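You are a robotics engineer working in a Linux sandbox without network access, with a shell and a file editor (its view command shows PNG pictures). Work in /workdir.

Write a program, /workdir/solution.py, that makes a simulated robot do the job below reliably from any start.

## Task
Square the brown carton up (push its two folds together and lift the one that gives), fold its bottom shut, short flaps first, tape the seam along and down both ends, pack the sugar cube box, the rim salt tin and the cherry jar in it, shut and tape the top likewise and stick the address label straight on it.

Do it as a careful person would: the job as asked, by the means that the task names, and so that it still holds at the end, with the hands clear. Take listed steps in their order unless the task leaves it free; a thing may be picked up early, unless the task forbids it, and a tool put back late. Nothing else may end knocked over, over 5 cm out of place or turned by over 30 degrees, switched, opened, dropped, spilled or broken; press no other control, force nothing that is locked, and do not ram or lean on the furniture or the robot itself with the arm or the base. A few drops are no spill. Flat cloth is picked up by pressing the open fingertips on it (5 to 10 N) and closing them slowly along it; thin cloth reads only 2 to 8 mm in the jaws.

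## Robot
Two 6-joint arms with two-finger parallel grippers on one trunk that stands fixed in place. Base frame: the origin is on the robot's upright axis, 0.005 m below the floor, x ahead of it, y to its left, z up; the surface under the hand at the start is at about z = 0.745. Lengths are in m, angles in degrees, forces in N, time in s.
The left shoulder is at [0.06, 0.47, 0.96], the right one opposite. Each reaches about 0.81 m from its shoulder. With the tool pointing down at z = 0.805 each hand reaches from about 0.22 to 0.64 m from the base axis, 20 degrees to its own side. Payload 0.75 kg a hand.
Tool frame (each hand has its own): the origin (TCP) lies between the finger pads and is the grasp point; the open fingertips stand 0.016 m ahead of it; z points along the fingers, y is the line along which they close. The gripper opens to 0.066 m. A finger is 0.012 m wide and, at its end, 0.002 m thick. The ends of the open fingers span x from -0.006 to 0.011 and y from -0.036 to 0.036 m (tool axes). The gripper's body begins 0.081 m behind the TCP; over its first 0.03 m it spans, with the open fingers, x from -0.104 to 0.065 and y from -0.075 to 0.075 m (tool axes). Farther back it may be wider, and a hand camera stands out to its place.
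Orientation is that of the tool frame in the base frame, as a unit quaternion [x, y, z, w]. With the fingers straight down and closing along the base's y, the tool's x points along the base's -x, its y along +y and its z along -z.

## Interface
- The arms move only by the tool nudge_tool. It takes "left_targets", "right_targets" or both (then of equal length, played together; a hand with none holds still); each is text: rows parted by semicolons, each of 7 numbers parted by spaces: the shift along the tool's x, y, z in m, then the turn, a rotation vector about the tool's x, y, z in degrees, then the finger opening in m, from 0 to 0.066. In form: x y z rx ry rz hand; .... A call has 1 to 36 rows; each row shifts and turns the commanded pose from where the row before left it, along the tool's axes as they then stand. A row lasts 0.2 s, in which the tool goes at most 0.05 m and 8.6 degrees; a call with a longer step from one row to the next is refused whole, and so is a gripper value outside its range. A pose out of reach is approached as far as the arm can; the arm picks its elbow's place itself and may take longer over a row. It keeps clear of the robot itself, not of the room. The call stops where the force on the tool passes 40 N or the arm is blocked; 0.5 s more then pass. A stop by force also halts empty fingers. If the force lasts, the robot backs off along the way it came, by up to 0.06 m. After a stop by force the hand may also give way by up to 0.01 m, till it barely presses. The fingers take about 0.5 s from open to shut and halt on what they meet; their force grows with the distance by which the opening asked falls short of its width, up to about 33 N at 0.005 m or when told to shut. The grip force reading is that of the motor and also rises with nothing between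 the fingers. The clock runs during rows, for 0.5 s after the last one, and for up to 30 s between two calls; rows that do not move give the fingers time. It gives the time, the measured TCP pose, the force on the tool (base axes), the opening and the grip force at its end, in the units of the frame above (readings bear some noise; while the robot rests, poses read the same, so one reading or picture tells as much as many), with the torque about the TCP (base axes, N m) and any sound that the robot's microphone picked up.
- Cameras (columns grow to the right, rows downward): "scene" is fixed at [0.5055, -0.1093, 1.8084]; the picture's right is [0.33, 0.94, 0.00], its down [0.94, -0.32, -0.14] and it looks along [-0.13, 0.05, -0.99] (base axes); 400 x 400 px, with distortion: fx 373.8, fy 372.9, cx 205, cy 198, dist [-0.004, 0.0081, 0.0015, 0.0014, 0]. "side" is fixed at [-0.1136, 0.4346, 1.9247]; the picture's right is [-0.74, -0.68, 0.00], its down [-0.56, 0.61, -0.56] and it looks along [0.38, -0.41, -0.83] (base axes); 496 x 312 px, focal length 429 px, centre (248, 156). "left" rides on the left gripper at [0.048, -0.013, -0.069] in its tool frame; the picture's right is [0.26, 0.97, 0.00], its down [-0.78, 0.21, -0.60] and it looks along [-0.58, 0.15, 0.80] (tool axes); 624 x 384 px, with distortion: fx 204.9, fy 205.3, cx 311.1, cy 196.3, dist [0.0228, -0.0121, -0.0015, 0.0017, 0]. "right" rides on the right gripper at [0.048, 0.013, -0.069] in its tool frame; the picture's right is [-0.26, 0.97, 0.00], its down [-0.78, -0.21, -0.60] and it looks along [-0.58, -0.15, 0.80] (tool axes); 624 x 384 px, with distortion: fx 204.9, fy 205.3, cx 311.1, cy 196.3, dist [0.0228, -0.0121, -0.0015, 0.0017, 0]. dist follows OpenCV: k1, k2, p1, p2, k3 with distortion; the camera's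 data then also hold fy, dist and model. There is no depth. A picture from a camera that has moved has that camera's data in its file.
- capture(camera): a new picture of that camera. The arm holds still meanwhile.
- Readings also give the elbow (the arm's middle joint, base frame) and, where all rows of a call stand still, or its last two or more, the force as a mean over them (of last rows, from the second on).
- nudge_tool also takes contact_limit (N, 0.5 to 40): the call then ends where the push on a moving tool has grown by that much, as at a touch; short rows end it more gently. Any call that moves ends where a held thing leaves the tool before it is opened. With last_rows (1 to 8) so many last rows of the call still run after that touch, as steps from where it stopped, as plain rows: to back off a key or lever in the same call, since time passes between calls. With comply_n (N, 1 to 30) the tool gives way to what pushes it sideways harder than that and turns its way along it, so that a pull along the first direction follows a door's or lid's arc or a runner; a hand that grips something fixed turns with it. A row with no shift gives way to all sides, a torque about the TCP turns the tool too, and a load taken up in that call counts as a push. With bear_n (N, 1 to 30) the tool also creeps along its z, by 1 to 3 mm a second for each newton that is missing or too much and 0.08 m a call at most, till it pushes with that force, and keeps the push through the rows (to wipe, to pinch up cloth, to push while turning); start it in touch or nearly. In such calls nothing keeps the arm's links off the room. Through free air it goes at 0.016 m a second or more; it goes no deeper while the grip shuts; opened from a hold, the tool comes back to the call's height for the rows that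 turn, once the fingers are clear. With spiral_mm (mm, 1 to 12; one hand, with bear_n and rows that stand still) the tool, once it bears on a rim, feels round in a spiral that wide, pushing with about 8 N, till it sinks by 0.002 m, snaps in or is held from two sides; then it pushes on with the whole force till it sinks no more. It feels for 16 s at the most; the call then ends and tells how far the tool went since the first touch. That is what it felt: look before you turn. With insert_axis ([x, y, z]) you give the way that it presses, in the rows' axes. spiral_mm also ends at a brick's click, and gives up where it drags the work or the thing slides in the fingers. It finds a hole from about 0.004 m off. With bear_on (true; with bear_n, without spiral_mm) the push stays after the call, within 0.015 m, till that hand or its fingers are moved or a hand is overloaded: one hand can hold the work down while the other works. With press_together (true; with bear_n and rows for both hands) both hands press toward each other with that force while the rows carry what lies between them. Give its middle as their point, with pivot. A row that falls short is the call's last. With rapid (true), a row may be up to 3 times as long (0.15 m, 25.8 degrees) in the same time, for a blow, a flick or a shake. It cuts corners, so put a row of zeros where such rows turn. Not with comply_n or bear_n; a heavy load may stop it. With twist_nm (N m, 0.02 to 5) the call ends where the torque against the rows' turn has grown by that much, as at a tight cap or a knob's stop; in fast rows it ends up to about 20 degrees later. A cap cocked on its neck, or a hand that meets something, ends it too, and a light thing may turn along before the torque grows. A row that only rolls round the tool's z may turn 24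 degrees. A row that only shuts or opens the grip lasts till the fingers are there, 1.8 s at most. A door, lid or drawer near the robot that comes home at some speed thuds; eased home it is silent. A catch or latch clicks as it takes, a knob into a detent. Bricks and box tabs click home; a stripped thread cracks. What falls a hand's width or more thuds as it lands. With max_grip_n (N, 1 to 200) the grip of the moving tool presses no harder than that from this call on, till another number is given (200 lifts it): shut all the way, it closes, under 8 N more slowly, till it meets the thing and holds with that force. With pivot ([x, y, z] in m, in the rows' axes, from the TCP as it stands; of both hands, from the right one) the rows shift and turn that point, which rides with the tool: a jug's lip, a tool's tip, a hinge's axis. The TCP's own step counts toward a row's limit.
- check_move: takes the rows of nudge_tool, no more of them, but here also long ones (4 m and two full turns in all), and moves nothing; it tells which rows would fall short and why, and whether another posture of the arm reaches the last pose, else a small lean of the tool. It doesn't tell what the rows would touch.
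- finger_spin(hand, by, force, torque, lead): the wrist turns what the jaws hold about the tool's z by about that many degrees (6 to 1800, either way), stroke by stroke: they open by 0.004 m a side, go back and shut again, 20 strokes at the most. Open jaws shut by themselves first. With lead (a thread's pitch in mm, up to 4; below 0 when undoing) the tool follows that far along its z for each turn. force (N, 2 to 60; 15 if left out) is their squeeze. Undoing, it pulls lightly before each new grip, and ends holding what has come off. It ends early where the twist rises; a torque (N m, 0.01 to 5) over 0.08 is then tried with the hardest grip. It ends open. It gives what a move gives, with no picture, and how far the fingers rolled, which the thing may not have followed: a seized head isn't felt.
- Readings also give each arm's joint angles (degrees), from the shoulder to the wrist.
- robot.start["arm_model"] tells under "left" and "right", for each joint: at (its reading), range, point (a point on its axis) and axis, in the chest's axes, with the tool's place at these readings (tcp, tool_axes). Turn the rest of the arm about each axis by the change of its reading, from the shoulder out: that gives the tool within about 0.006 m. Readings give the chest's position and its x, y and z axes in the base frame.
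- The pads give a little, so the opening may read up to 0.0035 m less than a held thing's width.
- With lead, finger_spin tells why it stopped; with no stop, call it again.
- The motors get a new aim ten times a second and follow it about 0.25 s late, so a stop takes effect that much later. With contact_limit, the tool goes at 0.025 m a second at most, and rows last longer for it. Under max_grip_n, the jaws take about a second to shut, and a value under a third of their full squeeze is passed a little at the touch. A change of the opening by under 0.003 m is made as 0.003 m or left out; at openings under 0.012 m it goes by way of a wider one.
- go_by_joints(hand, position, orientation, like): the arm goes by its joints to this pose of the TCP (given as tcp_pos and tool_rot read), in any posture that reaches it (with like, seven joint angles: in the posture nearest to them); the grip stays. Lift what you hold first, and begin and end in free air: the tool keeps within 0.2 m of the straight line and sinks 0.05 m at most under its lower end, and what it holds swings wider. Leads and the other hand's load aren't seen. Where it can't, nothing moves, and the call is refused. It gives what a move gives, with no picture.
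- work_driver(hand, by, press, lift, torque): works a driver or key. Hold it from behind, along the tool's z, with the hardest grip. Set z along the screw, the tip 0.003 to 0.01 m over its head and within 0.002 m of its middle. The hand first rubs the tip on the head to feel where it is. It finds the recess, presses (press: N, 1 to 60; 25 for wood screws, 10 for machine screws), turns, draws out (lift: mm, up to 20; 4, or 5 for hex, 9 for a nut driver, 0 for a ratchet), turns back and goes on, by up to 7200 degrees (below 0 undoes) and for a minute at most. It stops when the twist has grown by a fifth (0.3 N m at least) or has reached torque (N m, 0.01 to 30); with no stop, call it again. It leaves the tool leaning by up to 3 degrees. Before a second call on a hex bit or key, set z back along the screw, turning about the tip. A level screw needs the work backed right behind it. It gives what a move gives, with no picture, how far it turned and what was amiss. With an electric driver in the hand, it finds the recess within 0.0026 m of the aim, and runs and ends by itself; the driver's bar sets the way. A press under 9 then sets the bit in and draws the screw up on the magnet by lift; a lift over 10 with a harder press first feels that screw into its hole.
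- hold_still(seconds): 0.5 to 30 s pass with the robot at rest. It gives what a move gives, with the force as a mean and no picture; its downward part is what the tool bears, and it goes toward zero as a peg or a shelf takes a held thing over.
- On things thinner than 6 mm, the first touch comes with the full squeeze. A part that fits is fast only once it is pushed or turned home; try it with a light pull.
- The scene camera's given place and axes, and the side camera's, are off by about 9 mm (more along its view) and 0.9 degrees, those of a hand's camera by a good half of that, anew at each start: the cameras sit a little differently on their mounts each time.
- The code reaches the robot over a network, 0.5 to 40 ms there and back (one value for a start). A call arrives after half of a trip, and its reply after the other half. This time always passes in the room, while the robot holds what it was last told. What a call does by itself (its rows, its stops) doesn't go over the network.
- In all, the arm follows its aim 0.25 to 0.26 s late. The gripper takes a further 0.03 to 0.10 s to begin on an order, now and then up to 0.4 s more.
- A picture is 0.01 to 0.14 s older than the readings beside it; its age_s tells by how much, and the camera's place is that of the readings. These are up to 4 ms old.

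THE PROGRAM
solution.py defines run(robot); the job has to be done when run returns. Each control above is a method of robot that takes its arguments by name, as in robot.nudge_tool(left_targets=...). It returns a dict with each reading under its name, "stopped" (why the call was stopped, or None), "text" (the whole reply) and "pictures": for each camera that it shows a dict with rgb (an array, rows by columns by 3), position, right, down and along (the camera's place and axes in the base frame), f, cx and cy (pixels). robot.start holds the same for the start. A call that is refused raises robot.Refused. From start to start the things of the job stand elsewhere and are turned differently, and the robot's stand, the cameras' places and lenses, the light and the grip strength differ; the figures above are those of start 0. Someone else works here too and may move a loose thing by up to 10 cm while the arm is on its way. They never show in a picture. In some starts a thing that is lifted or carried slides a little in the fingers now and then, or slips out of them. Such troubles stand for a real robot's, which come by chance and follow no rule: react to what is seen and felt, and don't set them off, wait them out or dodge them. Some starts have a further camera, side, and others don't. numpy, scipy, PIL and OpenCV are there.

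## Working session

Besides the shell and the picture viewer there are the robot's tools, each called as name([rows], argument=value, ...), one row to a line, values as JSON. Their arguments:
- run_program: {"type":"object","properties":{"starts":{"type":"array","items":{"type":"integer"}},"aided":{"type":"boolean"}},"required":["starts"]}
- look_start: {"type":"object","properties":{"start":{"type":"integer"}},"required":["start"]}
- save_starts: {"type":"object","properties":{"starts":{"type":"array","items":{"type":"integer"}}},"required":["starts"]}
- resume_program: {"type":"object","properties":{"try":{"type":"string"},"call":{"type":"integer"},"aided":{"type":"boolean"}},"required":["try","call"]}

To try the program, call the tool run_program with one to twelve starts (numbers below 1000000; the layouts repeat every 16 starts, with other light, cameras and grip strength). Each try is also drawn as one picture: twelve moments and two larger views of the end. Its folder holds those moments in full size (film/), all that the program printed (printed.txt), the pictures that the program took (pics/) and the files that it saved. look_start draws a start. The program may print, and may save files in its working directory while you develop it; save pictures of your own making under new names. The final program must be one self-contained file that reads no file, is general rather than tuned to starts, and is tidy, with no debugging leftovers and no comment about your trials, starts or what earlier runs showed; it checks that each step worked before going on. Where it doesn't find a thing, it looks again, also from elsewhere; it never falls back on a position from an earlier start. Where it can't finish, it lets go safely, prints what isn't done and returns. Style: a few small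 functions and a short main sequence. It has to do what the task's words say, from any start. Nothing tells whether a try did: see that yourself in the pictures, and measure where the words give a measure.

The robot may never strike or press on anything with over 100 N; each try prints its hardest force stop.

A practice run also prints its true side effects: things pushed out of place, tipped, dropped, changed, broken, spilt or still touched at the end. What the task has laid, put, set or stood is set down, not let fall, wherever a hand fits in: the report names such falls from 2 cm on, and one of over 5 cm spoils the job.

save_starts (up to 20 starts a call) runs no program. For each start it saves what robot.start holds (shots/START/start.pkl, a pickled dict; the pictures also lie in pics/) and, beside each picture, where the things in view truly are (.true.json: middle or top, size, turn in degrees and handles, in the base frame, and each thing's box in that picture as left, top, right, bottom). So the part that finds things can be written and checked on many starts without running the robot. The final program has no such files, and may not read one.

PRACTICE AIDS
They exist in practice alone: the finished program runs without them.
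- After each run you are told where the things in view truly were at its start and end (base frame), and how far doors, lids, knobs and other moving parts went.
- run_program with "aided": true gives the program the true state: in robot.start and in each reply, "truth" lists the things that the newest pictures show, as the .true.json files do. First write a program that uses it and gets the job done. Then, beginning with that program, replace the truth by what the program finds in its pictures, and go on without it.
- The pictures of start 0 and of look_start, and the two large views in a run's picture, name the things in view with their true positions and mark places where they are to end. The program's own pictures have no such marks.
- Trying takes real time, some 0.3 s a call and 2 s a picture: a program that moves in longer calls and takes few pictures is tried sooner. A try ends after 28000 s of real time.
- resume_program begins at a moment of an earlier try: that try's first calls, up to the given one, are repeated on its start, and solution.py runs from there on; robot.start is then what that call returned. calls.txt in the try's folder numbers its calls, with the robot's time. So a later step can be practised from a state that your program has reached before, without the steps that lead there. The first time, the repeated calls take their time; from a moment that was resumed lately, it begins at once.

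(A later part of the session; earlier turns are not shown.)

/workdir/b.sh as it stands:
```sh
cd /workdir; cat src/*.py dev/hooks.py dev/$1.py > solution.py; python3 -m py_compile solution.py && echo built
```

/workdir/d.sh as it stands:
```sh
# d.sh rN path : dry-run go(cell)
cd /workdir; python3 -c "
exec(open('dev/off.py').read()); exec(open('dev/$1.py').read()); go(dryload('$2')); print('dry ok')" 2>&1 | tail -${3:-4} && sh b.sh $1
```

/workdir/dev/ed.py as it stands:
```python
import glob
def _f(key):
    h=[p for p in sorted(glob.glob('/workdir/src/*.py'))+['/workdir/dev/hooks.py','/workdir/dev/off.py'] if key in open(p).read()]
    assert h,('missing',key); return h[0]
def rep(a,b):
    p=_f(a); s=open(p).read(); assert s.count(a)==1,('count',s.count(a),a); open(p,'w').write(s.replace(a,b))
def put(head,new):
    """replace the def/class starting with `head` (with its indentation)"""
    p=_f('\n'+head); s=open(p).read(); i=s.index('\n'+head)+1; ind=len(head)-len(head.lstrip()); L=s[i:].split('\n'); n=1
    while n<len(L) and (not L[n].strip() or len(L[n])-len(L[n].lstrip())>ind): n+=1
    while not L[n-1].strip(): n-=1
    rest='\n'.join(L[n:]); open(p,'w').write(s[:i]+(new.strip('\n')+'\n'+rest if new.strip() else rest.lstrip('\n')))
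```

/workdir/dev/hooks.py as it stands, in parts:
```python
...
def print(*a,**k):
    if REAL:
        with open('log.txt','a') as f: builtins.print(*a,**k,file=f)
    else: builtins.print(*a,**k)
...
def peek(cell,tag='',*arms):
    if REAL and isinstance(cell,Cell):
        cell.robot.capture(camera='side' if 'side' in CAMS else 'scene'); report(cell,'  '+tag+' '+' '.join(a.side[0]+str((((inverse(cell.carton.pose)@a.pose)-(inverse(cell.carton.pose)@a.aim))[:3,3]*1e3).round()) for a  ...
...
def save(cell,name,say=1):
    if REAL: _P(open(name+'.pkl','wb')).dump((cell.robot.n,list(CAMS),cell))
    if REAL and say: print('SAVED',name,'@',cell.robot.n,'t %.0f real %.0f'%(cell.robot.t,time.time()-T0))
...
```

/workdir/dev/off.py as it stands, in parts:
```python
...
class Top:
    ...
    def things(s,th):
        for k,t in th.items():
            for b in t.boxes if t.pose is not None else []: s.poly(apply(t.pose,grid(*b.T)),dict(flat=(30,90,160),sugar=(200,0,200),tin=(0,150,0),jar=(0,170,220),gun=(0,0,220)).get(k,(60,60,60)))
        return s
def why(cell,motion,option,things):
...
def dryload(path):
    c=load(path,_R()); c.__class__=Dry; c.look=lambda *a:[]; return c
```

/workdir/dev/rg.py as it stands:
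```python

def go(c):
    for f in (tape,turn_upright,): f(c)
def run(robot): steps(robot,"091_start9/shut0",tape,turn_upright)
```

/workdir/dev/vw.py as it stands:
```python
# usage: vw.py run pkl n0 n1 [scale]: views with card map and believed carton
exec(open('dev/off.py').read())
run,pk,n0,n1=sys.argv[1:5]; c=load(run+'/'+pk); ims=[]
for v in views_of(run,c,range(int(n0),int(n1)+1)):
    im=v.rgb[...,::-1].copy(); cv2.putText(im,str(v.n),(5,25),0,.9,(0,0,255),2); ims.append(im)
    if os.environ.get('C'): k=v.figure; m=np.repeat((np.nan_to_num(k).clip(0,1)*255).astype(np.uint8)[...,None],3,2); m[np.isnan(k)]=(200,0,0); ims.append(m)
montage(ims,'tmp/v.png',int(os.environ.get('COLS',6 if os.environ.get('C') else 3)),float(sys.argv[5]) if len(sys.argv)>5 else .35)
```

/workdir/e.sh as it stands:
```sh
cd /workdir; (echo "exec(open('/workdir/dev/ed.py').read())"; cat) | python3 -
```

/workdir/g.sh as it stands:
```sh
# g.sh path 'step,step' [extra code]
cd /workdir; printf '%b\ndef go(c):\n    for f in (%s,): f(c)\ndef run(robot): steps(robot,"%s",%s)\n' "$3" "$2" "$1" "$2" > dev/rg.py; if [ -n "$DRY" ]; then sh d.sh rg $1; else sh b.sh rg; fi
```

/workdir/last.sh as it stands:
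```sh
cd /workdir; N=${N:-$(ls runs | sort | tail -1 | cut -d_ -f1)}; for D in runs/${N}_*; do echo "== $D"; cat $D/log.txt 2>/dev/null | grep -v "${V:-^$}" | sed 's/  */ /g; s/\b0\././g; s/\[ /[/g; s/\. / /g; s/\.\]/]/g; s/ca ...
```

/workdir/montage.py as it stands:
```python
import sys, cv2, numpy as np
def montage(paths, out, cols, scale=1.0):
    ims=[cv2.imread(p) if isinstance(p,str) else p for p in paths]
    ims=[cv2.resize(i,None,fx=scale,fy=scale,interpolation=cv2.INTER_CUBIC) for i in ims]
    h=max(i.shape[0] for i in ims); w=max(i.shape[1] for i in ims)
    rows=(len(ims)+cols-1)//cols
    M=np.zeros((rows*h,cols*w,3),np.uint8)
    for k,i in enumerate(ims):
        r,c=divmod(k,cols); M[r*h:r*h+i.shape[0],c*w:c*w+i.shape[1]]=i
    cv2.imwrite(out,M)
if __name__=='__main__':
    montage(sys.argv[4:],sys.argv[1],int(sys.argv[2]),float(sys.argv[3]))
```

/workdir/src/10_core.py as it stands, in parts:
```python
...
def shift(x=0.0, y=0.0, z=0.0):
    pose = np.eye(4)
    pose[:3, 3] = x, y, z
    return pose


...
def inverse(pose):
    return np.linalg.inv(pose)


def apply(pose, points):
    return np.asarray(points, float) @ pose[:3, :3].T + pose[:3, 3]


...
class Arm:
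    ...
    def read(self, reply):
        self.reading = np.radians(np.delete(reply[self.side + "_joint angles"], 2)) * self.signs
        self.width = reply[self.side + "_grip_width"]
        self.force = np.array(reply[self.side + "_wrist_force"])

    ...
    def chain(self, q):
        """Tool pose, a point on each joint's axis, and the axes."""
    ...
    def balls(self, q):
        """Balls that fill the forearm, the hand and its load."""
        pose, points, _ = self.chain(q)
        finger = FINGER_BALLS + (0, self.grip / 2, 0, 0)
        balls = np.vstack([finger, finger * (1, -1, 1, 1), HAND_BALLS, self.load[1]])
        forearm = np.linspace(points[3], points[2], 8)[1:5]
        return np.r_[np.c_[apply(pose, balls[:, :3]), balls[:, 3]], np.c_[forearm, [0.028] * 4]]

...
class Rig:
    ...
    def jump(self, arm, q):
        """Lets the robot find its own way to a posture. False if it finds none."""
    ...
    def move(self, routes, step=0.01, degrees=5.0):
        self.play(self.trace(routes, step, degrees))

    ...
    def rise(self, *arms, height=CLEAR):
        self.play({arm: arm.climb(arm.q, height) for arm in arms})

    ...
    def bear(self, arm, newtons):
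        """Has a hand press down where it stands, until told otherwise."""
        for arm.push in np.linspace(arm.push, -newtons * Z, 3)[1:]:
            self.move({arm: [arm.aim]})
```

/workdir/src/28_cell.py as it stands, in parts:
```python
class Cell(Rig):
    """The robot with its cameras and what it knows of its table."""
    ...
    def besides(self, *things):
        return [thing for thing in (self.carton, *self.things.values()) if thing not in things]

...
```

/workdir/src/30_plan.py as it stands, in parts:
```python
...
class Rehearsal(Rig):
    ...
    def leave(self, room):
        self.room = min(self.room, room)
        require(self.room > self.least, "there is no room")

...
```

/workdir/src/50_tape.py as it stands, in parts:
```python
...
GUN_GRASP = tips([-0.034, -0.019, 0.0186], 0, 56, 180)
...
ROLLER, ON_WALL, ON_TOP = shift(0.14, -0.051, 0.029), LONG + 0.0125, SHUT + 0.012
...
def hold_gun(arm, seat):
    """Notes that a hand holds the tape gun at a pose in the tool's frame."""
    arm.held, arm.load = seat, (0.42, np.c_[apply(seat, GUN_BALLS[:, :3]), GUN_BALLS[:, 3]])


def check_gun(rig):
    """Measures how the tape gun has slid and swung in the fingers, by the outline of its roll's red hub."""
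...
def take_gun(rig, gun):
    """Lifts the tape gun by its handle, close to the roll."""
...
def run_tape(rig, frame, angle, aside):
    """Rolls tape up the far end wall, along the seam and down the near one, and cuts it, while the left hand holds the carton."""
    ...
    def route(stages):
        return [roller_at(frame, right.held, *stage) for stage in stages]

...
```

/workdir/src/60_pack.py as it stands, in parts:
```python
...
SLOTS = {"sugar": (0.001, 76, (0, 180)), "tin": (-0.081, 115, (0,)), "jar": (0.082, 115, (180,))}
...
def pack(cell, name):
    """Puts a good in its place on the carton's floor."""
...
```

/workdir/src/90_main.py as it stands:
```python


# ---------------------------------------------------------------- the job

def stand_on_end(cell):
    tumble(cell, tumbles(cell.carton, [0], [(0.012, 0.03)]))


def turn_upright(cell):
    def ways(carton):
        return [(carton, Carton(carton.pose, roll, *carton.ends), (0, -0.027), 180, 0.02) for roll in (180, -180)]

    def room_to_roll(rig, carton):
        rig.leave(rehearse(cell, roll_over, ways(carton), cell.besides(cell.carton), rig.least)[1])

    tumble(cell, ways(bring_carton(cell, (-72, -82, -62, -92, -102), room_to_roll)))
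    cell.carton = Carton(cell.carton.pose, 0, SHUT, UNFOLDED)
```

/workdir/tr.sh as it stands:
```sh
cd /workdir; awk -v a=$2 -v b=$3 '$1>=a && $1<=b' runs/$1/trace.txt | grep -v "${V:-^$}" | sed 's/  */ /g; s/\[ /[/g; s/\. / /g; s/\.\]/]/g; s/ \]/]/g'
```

View /workdir/tmp/v.png

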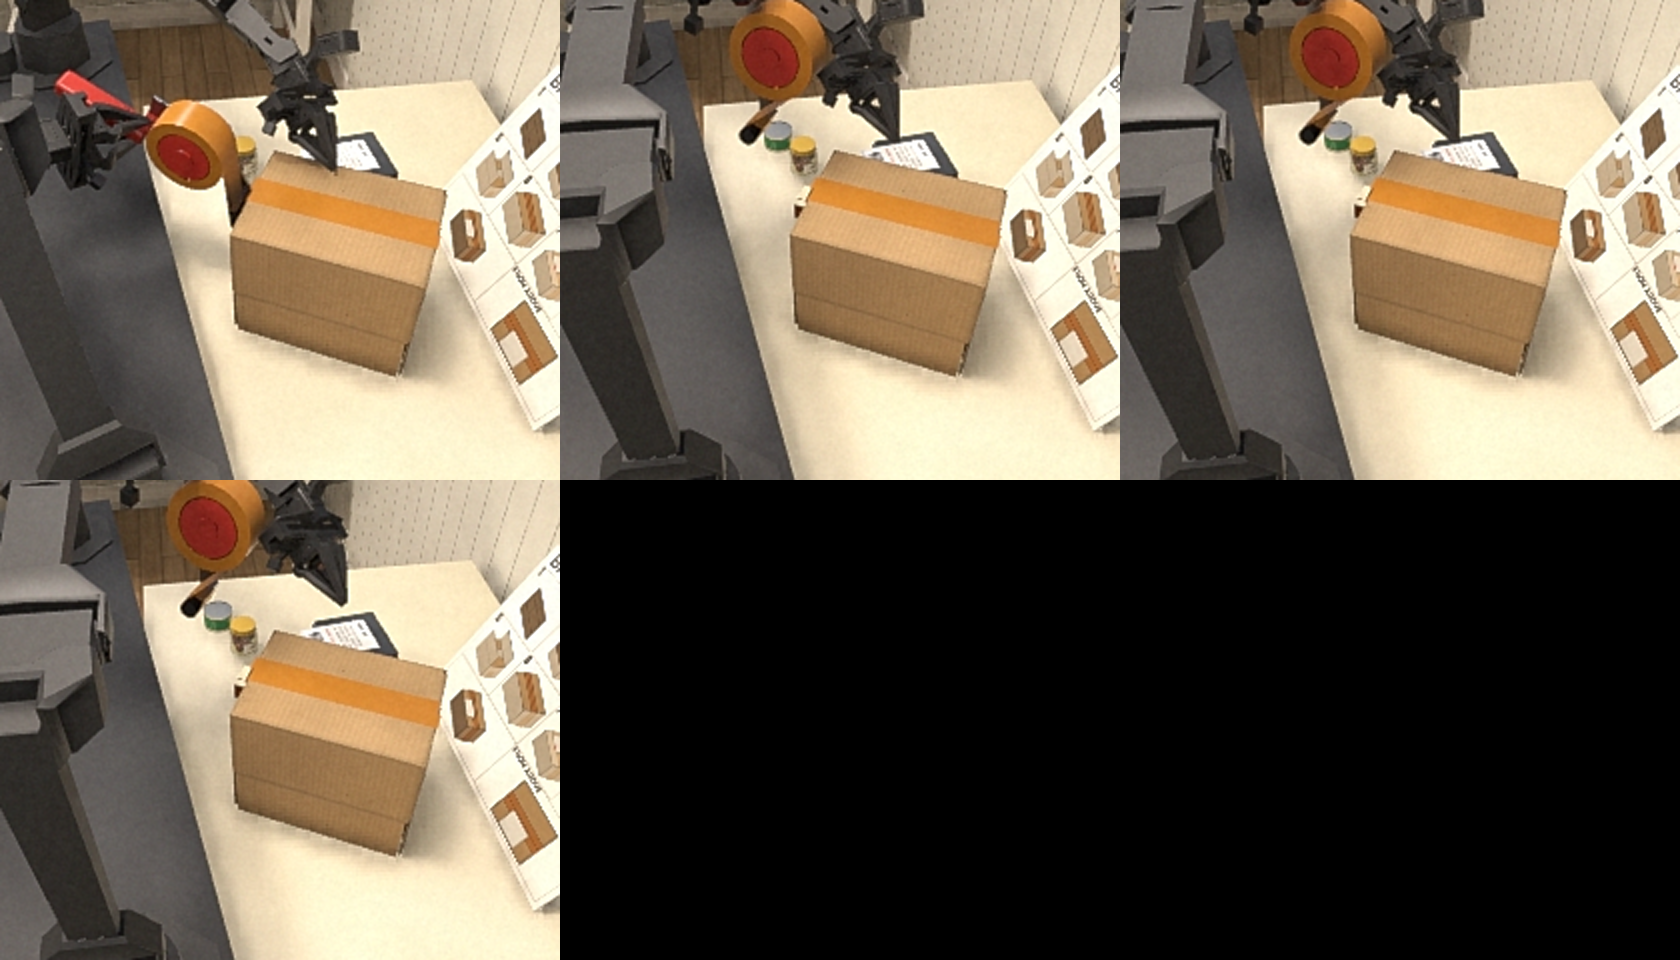

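```bash
cd /workdir && sh e.sh <<'E'
rep('''    rig.move({right: [*route(cut), away, shift(z=0.12) @ away]}, step=0.006, degrees=3)
    rig.bear(left, 0)
    rig.move({left: [shift(z=0.05) @ beside]})
    peek(rig, "cut")
    check_gun(rig)
''','''    rig.move({right: [*route(cut), away]}, step=0.006, degrees=3)
    rig.move({right: [shift(z=0.06) @ away, *route([(-0.17, 0.11, 75), (0.05, 0.12, 80)])]}, step=0.015)
    rig.bear(left, 0)
    rig.move({left: [shift(z=0.03) @ beside @ shift(z=-0.03)]})
    peek(rig, "cut")
''')
rep('''    cell.rise(cell.left)
    lay_gun''','''    lay_gun''')
rep("(0.095, ON_TOP, 84, 0, -7), (0.06, ON_TOP, 80, 0, -7)","(0.095, ON_TOP, 84, 0, -6), (0.06, ON_TOP, 80, 0, -6)")
rep("[(-0.122, ON_TOP, 80, 0, -7),","[(-0.122, ON_TOP, 80, 0, -6),")
rep('''        for a,p in paths.items(): s.jump(a,p[-1])
''','''        worst=1
        for i in range(max(map(len,paths.values()))):
            B=[]
            for a in s.arms:
                q=paths[a][min(i,len(paths[a])-1)] if a in paths else a.q; P=a.chain(q)[1]
                B.append(np.r_[a.balls(q),np.c_[np.linspace(P[3],P[2],8)[5:],[.035]*3],np.c_[np.linspace(P[0],P[2],6),[.035]*6]])
            worst=min(worst,(np.linalg.norm(B[0][:,None,:3]-B[1][:,:3],axis=2)-B[0][:,3:]-B[1][:,3]).min())
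        if worst<.012: print('!ARMS %s %.0f'%([(x.name,x.lineno) for x in traceback.extract_stack() if x.name not in('play','move','<module>','rise','swing','enter','bear','jaws')][-1],worst*1e3),end='; ')
        for a,p in paths.items(): Dry.land(s,a,p[-1])
    def look(s,*a): return []
    def land(s,a,q): a.goal=a.reading=q-a.offset
''')
rep("    def jump(s,a,q): a.goal=a.reading=q-a.offset; return True","    def jump(s,a,q): s.land(a,q); return True")
E
DRY=1 sh g.sh 091_start9/shut0 'tape,turn_upright'
```

```text
run_tape 0s [(0.394 -0.181 -37) 118 50] ; !ARMS ('run_tape', 137) -11; !ARMS ('run_tape', 138) -14; work_on_the_carton 7s [(0.360 -0.230 -72)] joint=13; slide 0s [(0.394 -0.181 -37) (0.360 -0.230 -72) 15] ; roll_over 0s [(0.360 -0.230 -72) (0.360 -0.230 -72) [0 -0.027] 180 0.02] box/r15=12; dry ok
built
```

```bash
cd /workdir && sed -n 136,140p src/50_tape.py; cat > tmp/h.py <<'E'
exec(open('dev/off.py').read())
c=dryload('091_start9/shut0'); L,R=c.arms; take_gun(c,c.things['gun']); fr=c.carton.frame
def gap():
    B=[]
    for a in c.arms:
        P=a.chain(a.q)[1]; B.append(np.r_[a.balls(a.q),np.c_[np.linspace(P[3],P[2],8)[5:],[.035]*3],np.c_[np.linspace(P[0],P[2],6),[.035]*6]])
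    d=np.linalg.norm(B[0][:,None,:3]-B[1][:,:3],axis=2)-B[0][:,3:]-B[1][:,3]; i,j=np.unravel_index(d.argmin(),d.shape); print('%.0f'%(d.min()*1e3),i,j,apply(inverse(fr),B[0][i,:3]),B[0][i,3],apply(inverse(fr),B[1][j,:3]),B[1][j,3])
m=c.move
def mv(*a,**k): m(*a,**k); gap()
c.move=mv
run_tape(c,fr,118,50)
for a in (0,20,35,50): print(a,why(dryload('091_start9/shut0'),lambda r:(hold_gun(r.right,inverse(GUN_GRASP)),run_tape(r,fr,118,a)),(),c.besides(c.carton,c.things['gun'])))
E
python3 tmp/h.py
```

```text
    away = frame @ shift(*-0.075 * heading(-aside)) @ inverse(frame) @ route(cut)[-1]
    rig.move({right: [*route(cut), away]}, step=0.006, degrees=3)
    rig.move({right: [shift(z=0.06) @ away, *route([(-0.17, 0.11, 75), (0.05, 0.12, 80)])]}, step=0.015)
    rig.bear(left, 0)
    rig.move({left: [shift(z=0.03) @ beside @ shift(z=-0.03)]})
184 0 34 [-0.055  0.02   0.065] 0.002 [0.137 0.017 0.012] 0.013
184 0 34 [-0.055  0.02   0.065] 0.002 [0.137 0.017 0.012] 0.013
184 0 34 [-0.055  0.02   0.065] 0.002 [0.137 0.017 0.012] 0.013
101 0 34 [-0.055  0.02   0.065] 0.002 [0.06  0.017 0.059] 0.013
101 0 34 [-0.055  0.02   0.065] 0.002 [0.06  0.017 0.059] 0.013
101 0 34 [-0.055  0.02   0.065] 0.002 [0.06  0.017 0.059] 0.013
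87 8 34 [-0.029  0.066  0.066] 0.002 [0.06  0.017 0.059] 0.013
87 8 34 [-0.029  0.066  0.066] 0.002 [0.06  0.017 0.059] 0.013
87 8 34 [-0.029  0.066  0.066] 0.002 [0.06  0.017 0.059] 0.013
43 20 37 [-0.127  0.064  0.134] 0.015 [-0.184 -0.003  0.13 ] 0.031
!ARMS ('mv', 9) -11; -6 20 38 [-0.127  0.064  0.134] 0.015 [-0.165  0.057  0.123] 0.031
!ARMS ('mv', 9) -14; 92 8 34 [-0.029  0.066  0.066] 0.002 [0.05  0.017 0.12 ] 0.013
92 8 34 [-0.029  0.066  0.066] 0.002 [0.05  0.017 0.12 ] 0.013
92 8 34 [-0.029  0.066  0.066] 0.002 [0.05  0.017 0.12 ] 0.013
103 8 34 [-0.049  0.081  0.111] 0.002 [0.05  0.017 0.12 ] 0.013
0 base/r13=7
20 
35 
50 
```

```bash
cd /workdir && sh e.sh <<'E'
rep('''            self.jump(arm, path[-1])
''','''            self.jump(arm, path[-1])
        left, right = (arm.balls(arm.q) for arm in self.arms)
        self.leave(0.005 + np.min(np.linalg.norm(left[:, None, :3] - right[:, :3], axis=2) - left[:, 3:] - right[:, 3]))
''')
rep("run_tape(rig, carton.frame, 106, 50)","run_tape(rig, carton.frame, 106, 30)")
rep("(118, 106), (0, 50))","(118, 106), (0, 15, 30))")
E
DRY=1 sh g.sh 091_start9/shut0 'tape,turn_upright'
```

```text
run_tape 0s [(0.394 -0.181 -37) 118 15] ; work_on_the_carton 7s [(0.360 -0.230 -72)] joint=13; slide 0s [(0.394 -0.181 -37) (0.360 -0.230 -72) 15] ; roll_over 0s [(0.360 -0.230 -72) (0.360 -0.230 -72) [0 -0.027] 180 0.02] box/r15=12; dry ok
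built
```

```bash
cd /workdir && cat >> src/90_main.py <<'E'

def pack_all(cell):
    for name in SLOTS:
        if name in cell.things:
            pack(cell, name)
            save(cell, "packed_" + name)
E
cat > tmp/x.txt <<'E'
_feel=Cell.feel
def feel(s,*a):
    s.look(*s.arms); _feel(s,*a)
Cell.feel=feel
E
DRY=1 sh g.sh 091_start9/shut0 'tape,turn_upright,pack_all' "$(cat tmp/x.txt)"
```

```text
    raise Failed(complaint)
Failed: there is no room to move good
run_tape 0s [(0.394 -0.181 -37) 118 15] ; work_on_the_carton 7s [(0.360 -0.230 -72)] joint=13; slide 0s [(0.394 -0.181 -37) (0.360 -0.230 -72) 15] ; roll_over 0s [(0.360 -0.230 -72) (0.360 -0.230 -72) [0 -0.027] 180 0.02] box/r15=12; NO move_good [1 box(0.352 0.037 -36) (-0.004 0.000 180) (0.360 -0.231 -72) 0.23] the right arm does not reach=-1000
hand_over 1s [(0.300 0.000 90)] joint=0; move_good 0s [0 box(0.352 0.037 -36) (-0.000 0.000 180) (0.300 0.000 90) 0.085] ; NO move_good [1 box(0.300 0.000 90) (-0.004 0.000 180) (0.360 -0.231 -72) 0.23] joint=-29 walls/r15=-1
built
```

```bash
cd /workdir && sh g.sh 091_start9/shut0 'tape,turn_upright' "$(cat tmp/x.txt)"
```

```text
built
```

resume_program(try="091_start9", call=263, aided=true)

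```text
start 9: the program ran to its end; ended at 667 s after 120 calls; force stops 0; side effects: none; picture: runs/094_start9/film.png
truly, at the start (base frame, m): brown carton middle [0.25, -0.17, 0.741], turned -92.0 degrees; sugar cube box middle [0.351, 0.035, 0.756], turned -36.0 degrees; brown carton inside top [0.201, -0.169, 0.828], turned -92.0 degrees; rim salt tin middle [0.323, 0.247, 0.756], turned 69.0 degrees; cherry jar middle [0.349, 0.159, 0.769], turned 45.0 degrees; address label middle [0.489, 0.055, 0.814], turned -91.0 degrees; label feeder middle [0.515, 0.055, 0.777], turned -91.0 degrees; brown carton left top flap middle [0.346, -0.138, 0.748], turned to 0.0 degrees (shut 90.0, open 0.0); brown carton left wall middle [0.251, -0.135, 0.748], turned to 2.0 degrees (shut 90.0, open 0.0); brown carton front top flap middle [0.349, -0.173, 0.741], turned to 0.0 degrees (shut 90.0, open 0.0); brown carton left bottom flap middle [0.156, -0.133, 0.748], turned to 0.0 degrees (shut 90.0, open 0.0); brown carton back top flap middle [0.344, -0.343, 0.751], turned to 0.0 degrees (shut 90.0, open 0.0); brown carton back wall middle [0.245, -0.34, 0.751], turned to 178.0 degrees (shut 90.0, open 0.0); brown carton front bottom flap middle [0.151, -0.168, 0.741], turned to 0.0 degrees (shut 90.0, open 0.0); brown carton back bottom flap middle [0.147, -0.337, 0.751], turned to 0.0 degrees (shut 90.0, open 0.0)
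truly, at the end (base frame, m): brown carton middle [0.277, -0.258, 0.881], turned -76.0 degrees; sugar cube box middle [0.351, 0.035, 0.756], turned -36.0 degrees; brown carton inside top [0.361, -0.237, 0.93], turned -76.0 degrees; rim salt tin middle [0.323, 0.247, 0.756], turned 69.0 degrees; cherry jar middle [0.349, 0.159, 0.769], turned 45.0 degrees; address label middle [0.489, 0.055, 0.814], turned -91.0 degrees; brown carton left bottom flap middle [0.342, -0.158, 0.932], turned to 89.9 degrees (shut 90.0, open 0.0); brown carton front bottom flap middle [0.318, -0.248, 0.936], turned to 90.1 degrees (shut 90.0, open 0.0); brown carton left wall middle [0.33, -0.116, 0.881], turned to 91.6 degrees (shut 90.0, open 0.0); brown carton right bottom flap middle [0.378, -0.311, 0.932], turned to 89.9 degrees (shut 90.0, open 0.0); brown carton back bottom flap middle [0.402, -0.221, 0.936], turned to 90.2 degrees (shut 90.0, open 0.0); brown carton right wall middle [0.39, -0.352, 0.881], turned to 91.6 degrees (shut 90.0, open 0.0); brown carton back wall middle [0.444, -0.21, 0.881], turned to 88.4 degrees (shut 90.0, open 0.0); brown carton left top flap middle [0.33, -0.116, 0.786], turned to 0.0 degrees (shut 90.0, open 0.0); brown carton front top flap middle [0.278, -0.258, 0.782], turned to 1.5 degrees (shut 90.0, open 0.0); brown carton right top flap middle [0.39, -0.352, 0.786], turned to 1.0 degrees (shut 90.0, open 0.0)
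truly, parts that move: brown carton left top flap turns from 90 (shut) to 0 (open) degrees: 0 at the start, 0 to 0 on the way, 0 at the end; brown carton left wall turns from 90 (shut) to 0 (open) degrees: 2 at the start, 2 to 91.7 on the way, 91.6 at the end; brown carton front top flap turns from 90 (shut) to 0 (open) degrees: 0 at the start, 0 to 2.8 on the way, 1.5 at the end; brown carton left bottom flap turns from 90 (shut) to 0 (open) degrees: 0 at the start, 0 to 90 on the way, 89.9 at the end; brown carton back top flap turns from 90 (shut) to 0 (open) degrees: 0 at the start, -0.4 to 1.3 on the way, 0.4 at the end; brown carton back wall turns from 90 (shut) to 0 (open) degrees: 178 at the start, 88.3 to 178 on the way, 88.4 at the end; brown carton front bottom flap turns from 90 (shut) to 0 (open) degrees: 0 at the start, 0 to 90.3 on the way, 90.1 at the end; brown carton back bottom flap turns from 90 (shut) to 0 (open) degrees: 0 at the start, 0 to 90.3 on the way, 90.2 at the end
```

```bash
cd /workdir && sh last.sh
```

```text
== runs/094_start9
 spot gun .95 (.419 -.633 -12) [- -1] -1
#275 gun hits 41 believed [-2 - 33] .1 true [-3 -1 34] in -.4 out .2 w 21.8
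 plan run_tape 0s room 15 [(.394 -.181 -37) 118 15]
#281 gun hits 41 believed [-2 - 33] -.2 true [-3 -4 34] in -.6 out -.1 w 21.8
#287 far l[- -3 3] r[4  9] err [-1 -7 ] yaw .6 roll -0 tilt -.0 th 92 fl 90 90 90 90 | 0 ? 2 0 285:rip,
#288 gun believed [-2 - 33] -.2 true [-6 4 34] in 10.8 out .9 w 24.8
#297 near l[2 2 3] r[-6 -1 -3] err [-1 -5 ] yaw .5 roll -0 tilt -.0 th 92 fl 90 90 90 90 | 0 ? ? 1 294:rip, 295:rip 296:rip
#298 gun believed [-2 - 33] -.2 true [-2 -4 35] in -4.3 out .8 w 22.2
#305 cut err [-1 -5 ] yaw .6 roll -0 tilt .0 th 92 fl 90 90 90 90 | 0 ? ? 1 299:snap
#322 LOC (.393 -.183 -37) moved (.000 -.002 0) skew -2 hits [196] err [-1 -2 ] yaw .6 roll 0 tilt .0 th 92 fl 90 90 90 90 | 0 ? 1 1
SAVED tape322 @ 322 t 562 real 238
 plan work_on_the_carton 7s room 14 [(.360 -.230 -72)]
 plan slide 0s room 15 [(.393 -.183 -37) (.360 -.230 -72) 15]
#340 gap -.0020 roll -0 th 92 l[-124 4 28] f24 r[135 -20 22 133 46 22] f29 lag 8
#342 carried roll -0 th 92 l[-126 3 28] f22 r[134 -25 23 132 41 23] f17 lag 9
#352 LOC (.358 -.233 -74) moved (.002 -.003 -2) skew -2 hits [192] err [ -2 ] yaw .9 roll 0 tilt .0 th 92 fl 89 89 90 90 | 0 0 0 0
 plan roll_over 0s room 10 [(.358 -.233 -74) (.358 -.233 -74) [0 -.027] 180 .02]
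#368 gap -.0000 roll -0 th 92 l[-126 4 -28] f28 r[127 -34 -32 128 32 -32] f20 lag 6
#371 carried roll -0 th 92 l[-126 -8 -57] f19 r[124 38 -61 126 -28 -61] f12 lag 3
#381 LOC (.363 -.233 -76) moved (.002 .005 -2) skew -2 hits [180, 182] err [ -3 ] yaw .1 roll 0 tilt .0 th 92 fl 89 89 90 90 | 0 1 1 0
FAILED the carton did not roll over ['turn_upright', 'tumble', 'require']
#382 err [ -3 ] yaw .0 roll 0 tilt .0 th 92 fl 89 89 90 90 | 0 1 1 ?
SAVED fail @ 382 t 666 real 374
```

View /workdir/tmp/w.png

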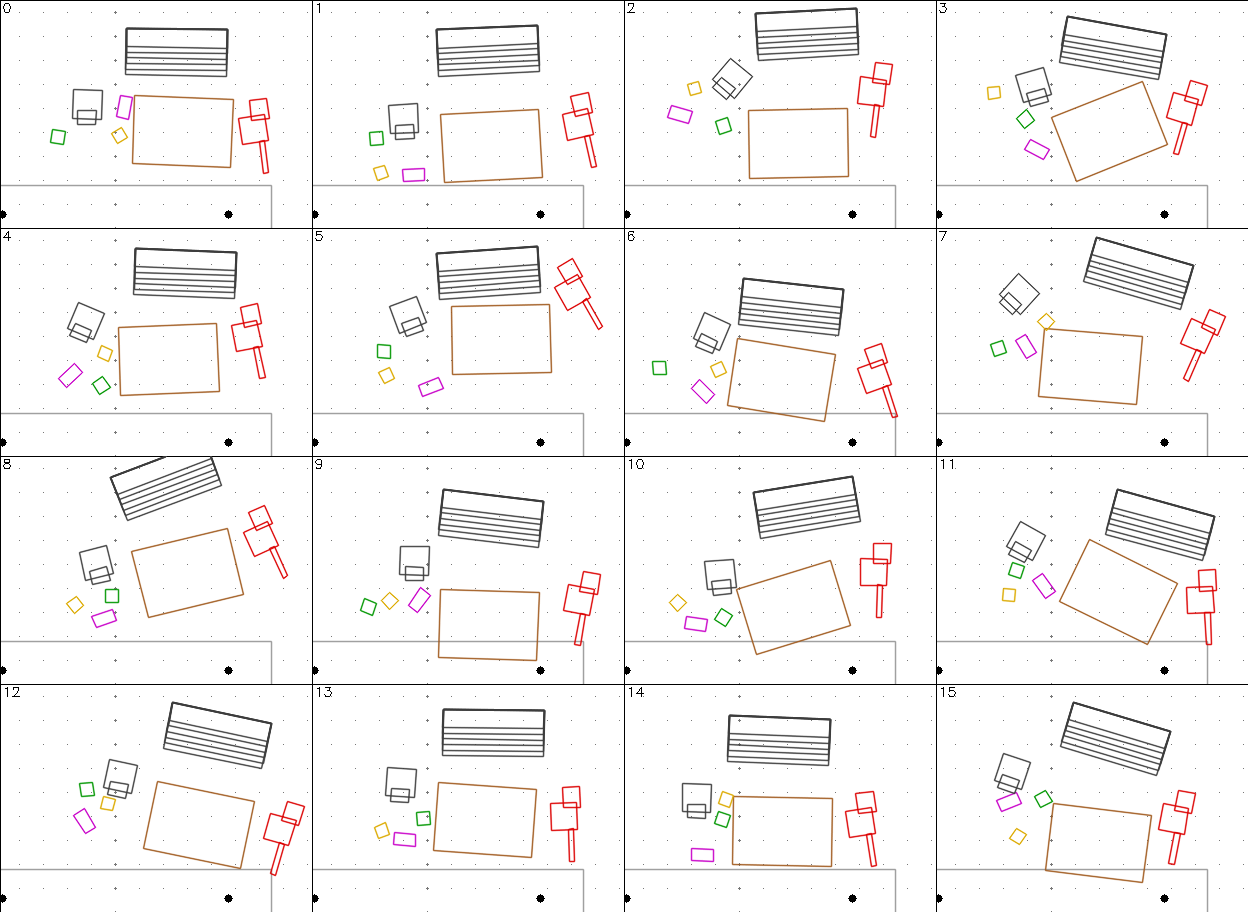

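```bash
cd /workdir && sh tr.sh 094_start9 326 342;  sh tr.sh 094_start9 355 373; sh tr.sh 091_start9 345 358; COLS=2 python3 dev/vw.py 094_start9 fail 355 368 1
```

```text
326 enter l[260 -83 913] e[-2.2 1.5 -1.8] f[-1 15 5] w0.0 r[523 -279 924] e[2.5 0.4 -0.9] f[-21 -6 -3] w65.9
327 carry l[276 -94 913] e[-0.6 0.6 -2] f[-2 15 4] w0.0 r[507 -269 918] e[-0.1 0.7 -7.2] f[24 6 0] w65.9
331 feel l[277 -95 912] e[-0.1 0.4 -2.9] f[-4 16 3] w0.0 r[506 -269 919] e[-0 -0.1 -6.6] f[25 7 0] w65.9
332 feel l[277 -95 911] e[-0.8 0.6 -3.3] f[-4 16 4] w0.0 r[505 -268 919] e[0.1 0.9 -6.6] f[24 6 0] w65.9
333 feel l[278 -97 913] e[-0.3 0.2 -2] f[-4 16 3] w0.0 r[505 -268 918] e[0.1 0 -6.8] f[23 6 -1] w65.9
334 feel l[280 -97 912] e[0.6 0.4 -2.2] f[-4 16 3] w0.0 r[504 -268 917] e[0.7 -0.6 -7.8] f[25 7 0] w65.9
335 feel l[280 -98 912] e[-0.1 0.4 -2.1] f[-4 17 5] w0.0 r[504 -267 918] e[0.7 -0.6 -7.6] f[24 6 0] w65.9
336 feel l[280 -98 912] e[-1 0.1 -2.1] f[-5 18 4] w0.0 r[503 -267 918] e[1.2 -1.3 -7.2] f[19 4 -2] w65.9
337 feel l[280 -100 912] e[-1.7 -0.9 -2.1] f[-6 20 4] w0.0 r[504 -267 917] e[2.7 -2 -8] f[27 5 -1] w65.9
338 feel l[280 -101 913] e[-2.8 -1.1 -1.9] f[-7 20 5] w0.0 r[503 -268 918] e[2.9 -3.5 -6.9] f[27 4 0] w65.9
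339 feel l[280 -101 913] e[-3.6 -1.1 -1.2] f[-8 22 4] w0.0 r[503 -269 918] e[3.6 -5.3 -7.3] f[28 4 0] w65.9
341 carry l[317 -98 912] e[-0.8 1.3 -2.1] f[-10 18 7] w0.0 r[404 -365 919] e[2.2 -7.1 -6.1] f[16 -4 -2] w65.9
355 swing r[389 -384 1157] e[2.6 1.3 -3.6] f[-11 5 -5] w65.9
356 enter l[314 -74 858] e[0.3 1.3 2.6] f[-6 11 6] w0.0 r[403 -392 851] e[1.6 -1.1 -4.9] f[-11 4 6] w65.9
357 carry l[317 -92 855] e[-1.3 -0.4 -0.8] f[-6 12 6] w0.0 r[396 -375 851] e[-0.7 -0.2 -4.7] f[11 -4 -11] w65.9
361 feel l[316 -93 856] e[-2 -0.6 0.1] f[-6 13 6] w0.0 r[396 -373 851] e[-0.3 0.1 -4.8] f[9 -4 -9] w65.9
362 feel l[318 -95 856] e[-1.2 -1.2 -0.2] f[-7 13 7] w0.0 r[397 -373 851] e[0.2 -0.7 -4.7] f[11 -4 -10] w65.9
363 feel l[318 -96 856] e[-0.5 -1.6 0.6] f[-8 14 6] w0.0 r[396 -372 850] e[0.3 -0.3 -5.2] f[11 -4 -11] w65.9
364 feel l[319 -96 855] e[-0.5 -1.1 -0.6] f[-9 16 8] w0.0 r[396 -371 850] e[0.1 -0.4 -5.1] f[11 -6 -11] w65.9
365 feel l[319 -96 855] e[-0.7 -0.2 -0.6] f[-8 16 7] w0.0 r[396 -371 851] e[0.2 -1.3 -4.9] f[12 -7 -12] w65.9
366 feel l[319 -97 856] e[-0.5 0.1 0] f[-10 21 7] w0.0 r[396 -371 851] e[0.5 -2.7 -4.8] f[14 -10 -11] w65.9
367 feel l[321 -97 855] e[0.5 1 -0.9] f[-10 24 10] w0.0 r[396 -372 851] e[1 -4.8 -4.7] f[12 -12 -11] w65.9
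370 carry l[317 -99 826] e[-0.3 -0.2 0.4] f[-8 14 9] w0.0 r[400 -369 822] e[3 -2.4 -3.4] f[-9 0 9] w65.9
372 carry l[312 -71 823] e[1.7 0.9 -2.6] f[6 -13 -11] w0.0 r[408 -393 821] e[2.7 0.7 -4.5] f[-10 5 7] w65.9
373 rise l[306 -59 1274] e[2.7 1.3 -2] f[-9 15 -4] w0.0 r[389 -388 1155] e[0.3 0.5 -5.2] f[2 -1 -6] w65.9
345 enter l[333 -97 857] e[-0.8 1 0.7] f[-8 11 6] w0.0 r[439 -409 853] e[3.7 0.2 -2.8] f[-13 4 7] w65.9
346 carry l[337 -114 856] e[-2.4 0.3 -0.1] f[-8 14 6] w0.0 r[431 -391 851] e[0.8 2.1 -4.3] f[11 -5 -10] w65.9
347 feel l[338 -115 855] e[-1.5 -0.5 -0.5] f[-6 12 5] w0.0 r[431 -390 851] e[1.2 2.1 -4.9] f[14 -4 -10] w65.9
348 feel l[339 -116 856] e[-1.2 -0.5 0] f[-8 15 6] w0.0 r[431 -389 851] e[1.6 1.9 -4.7] f[10 -4 -10] w65.9
349 feel l[339 -117 855] e[-0.9 -0.3 -0.9] f[-8 15 6] w0.0 r[430 -389 851] e[1.4 1.1 -4.6] f[13 -6 -10] w65.9
350 feel l[339 -118 854] e[-1.7 -0.7 -1.5] f[-7 15 6] w0.0 r[430 -388 852] e[1.3 1.7 -3.8] f[14 -5 -10] w65.9
351 feel l[339 -119 855] e[-1.5 -0.4 -0.8] f[-11 20 7] w0.0 r[430 -387 852] e[1.6 1.1 -3.9] f[14 -8 -10] w65.9
352 feel l[340 -119 855] e[-1.4 0.1 -1.2] f[-11 21 8] w0.0 r[430 -388 851] e[2.2 -0.5 -4.2] f[15 -8 -11] w65.9
353 feel l[341 -120 856] e[-1 0.4 -0.2] f[-11 24 8] w0.0 r[430 -389 852] e[2.8 -2.1 -3.6] f[14 -11 -9] w65.9
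354 feel l[341 -121 855] e[-0.9 0.8 -0.6] f[-13 26 9] w0.0 r[430 -390 852] e[3.1 -4.2 -3.9] f[16 -14 -10] w65.9
357 carry l[342 -124 833] e[0.5 -2.3 7.6] f[-11 20 13] w0.0 r[433 -391 823] e[5.3 -5.4 -1.8] f[-10 -5 10] w65.9
```

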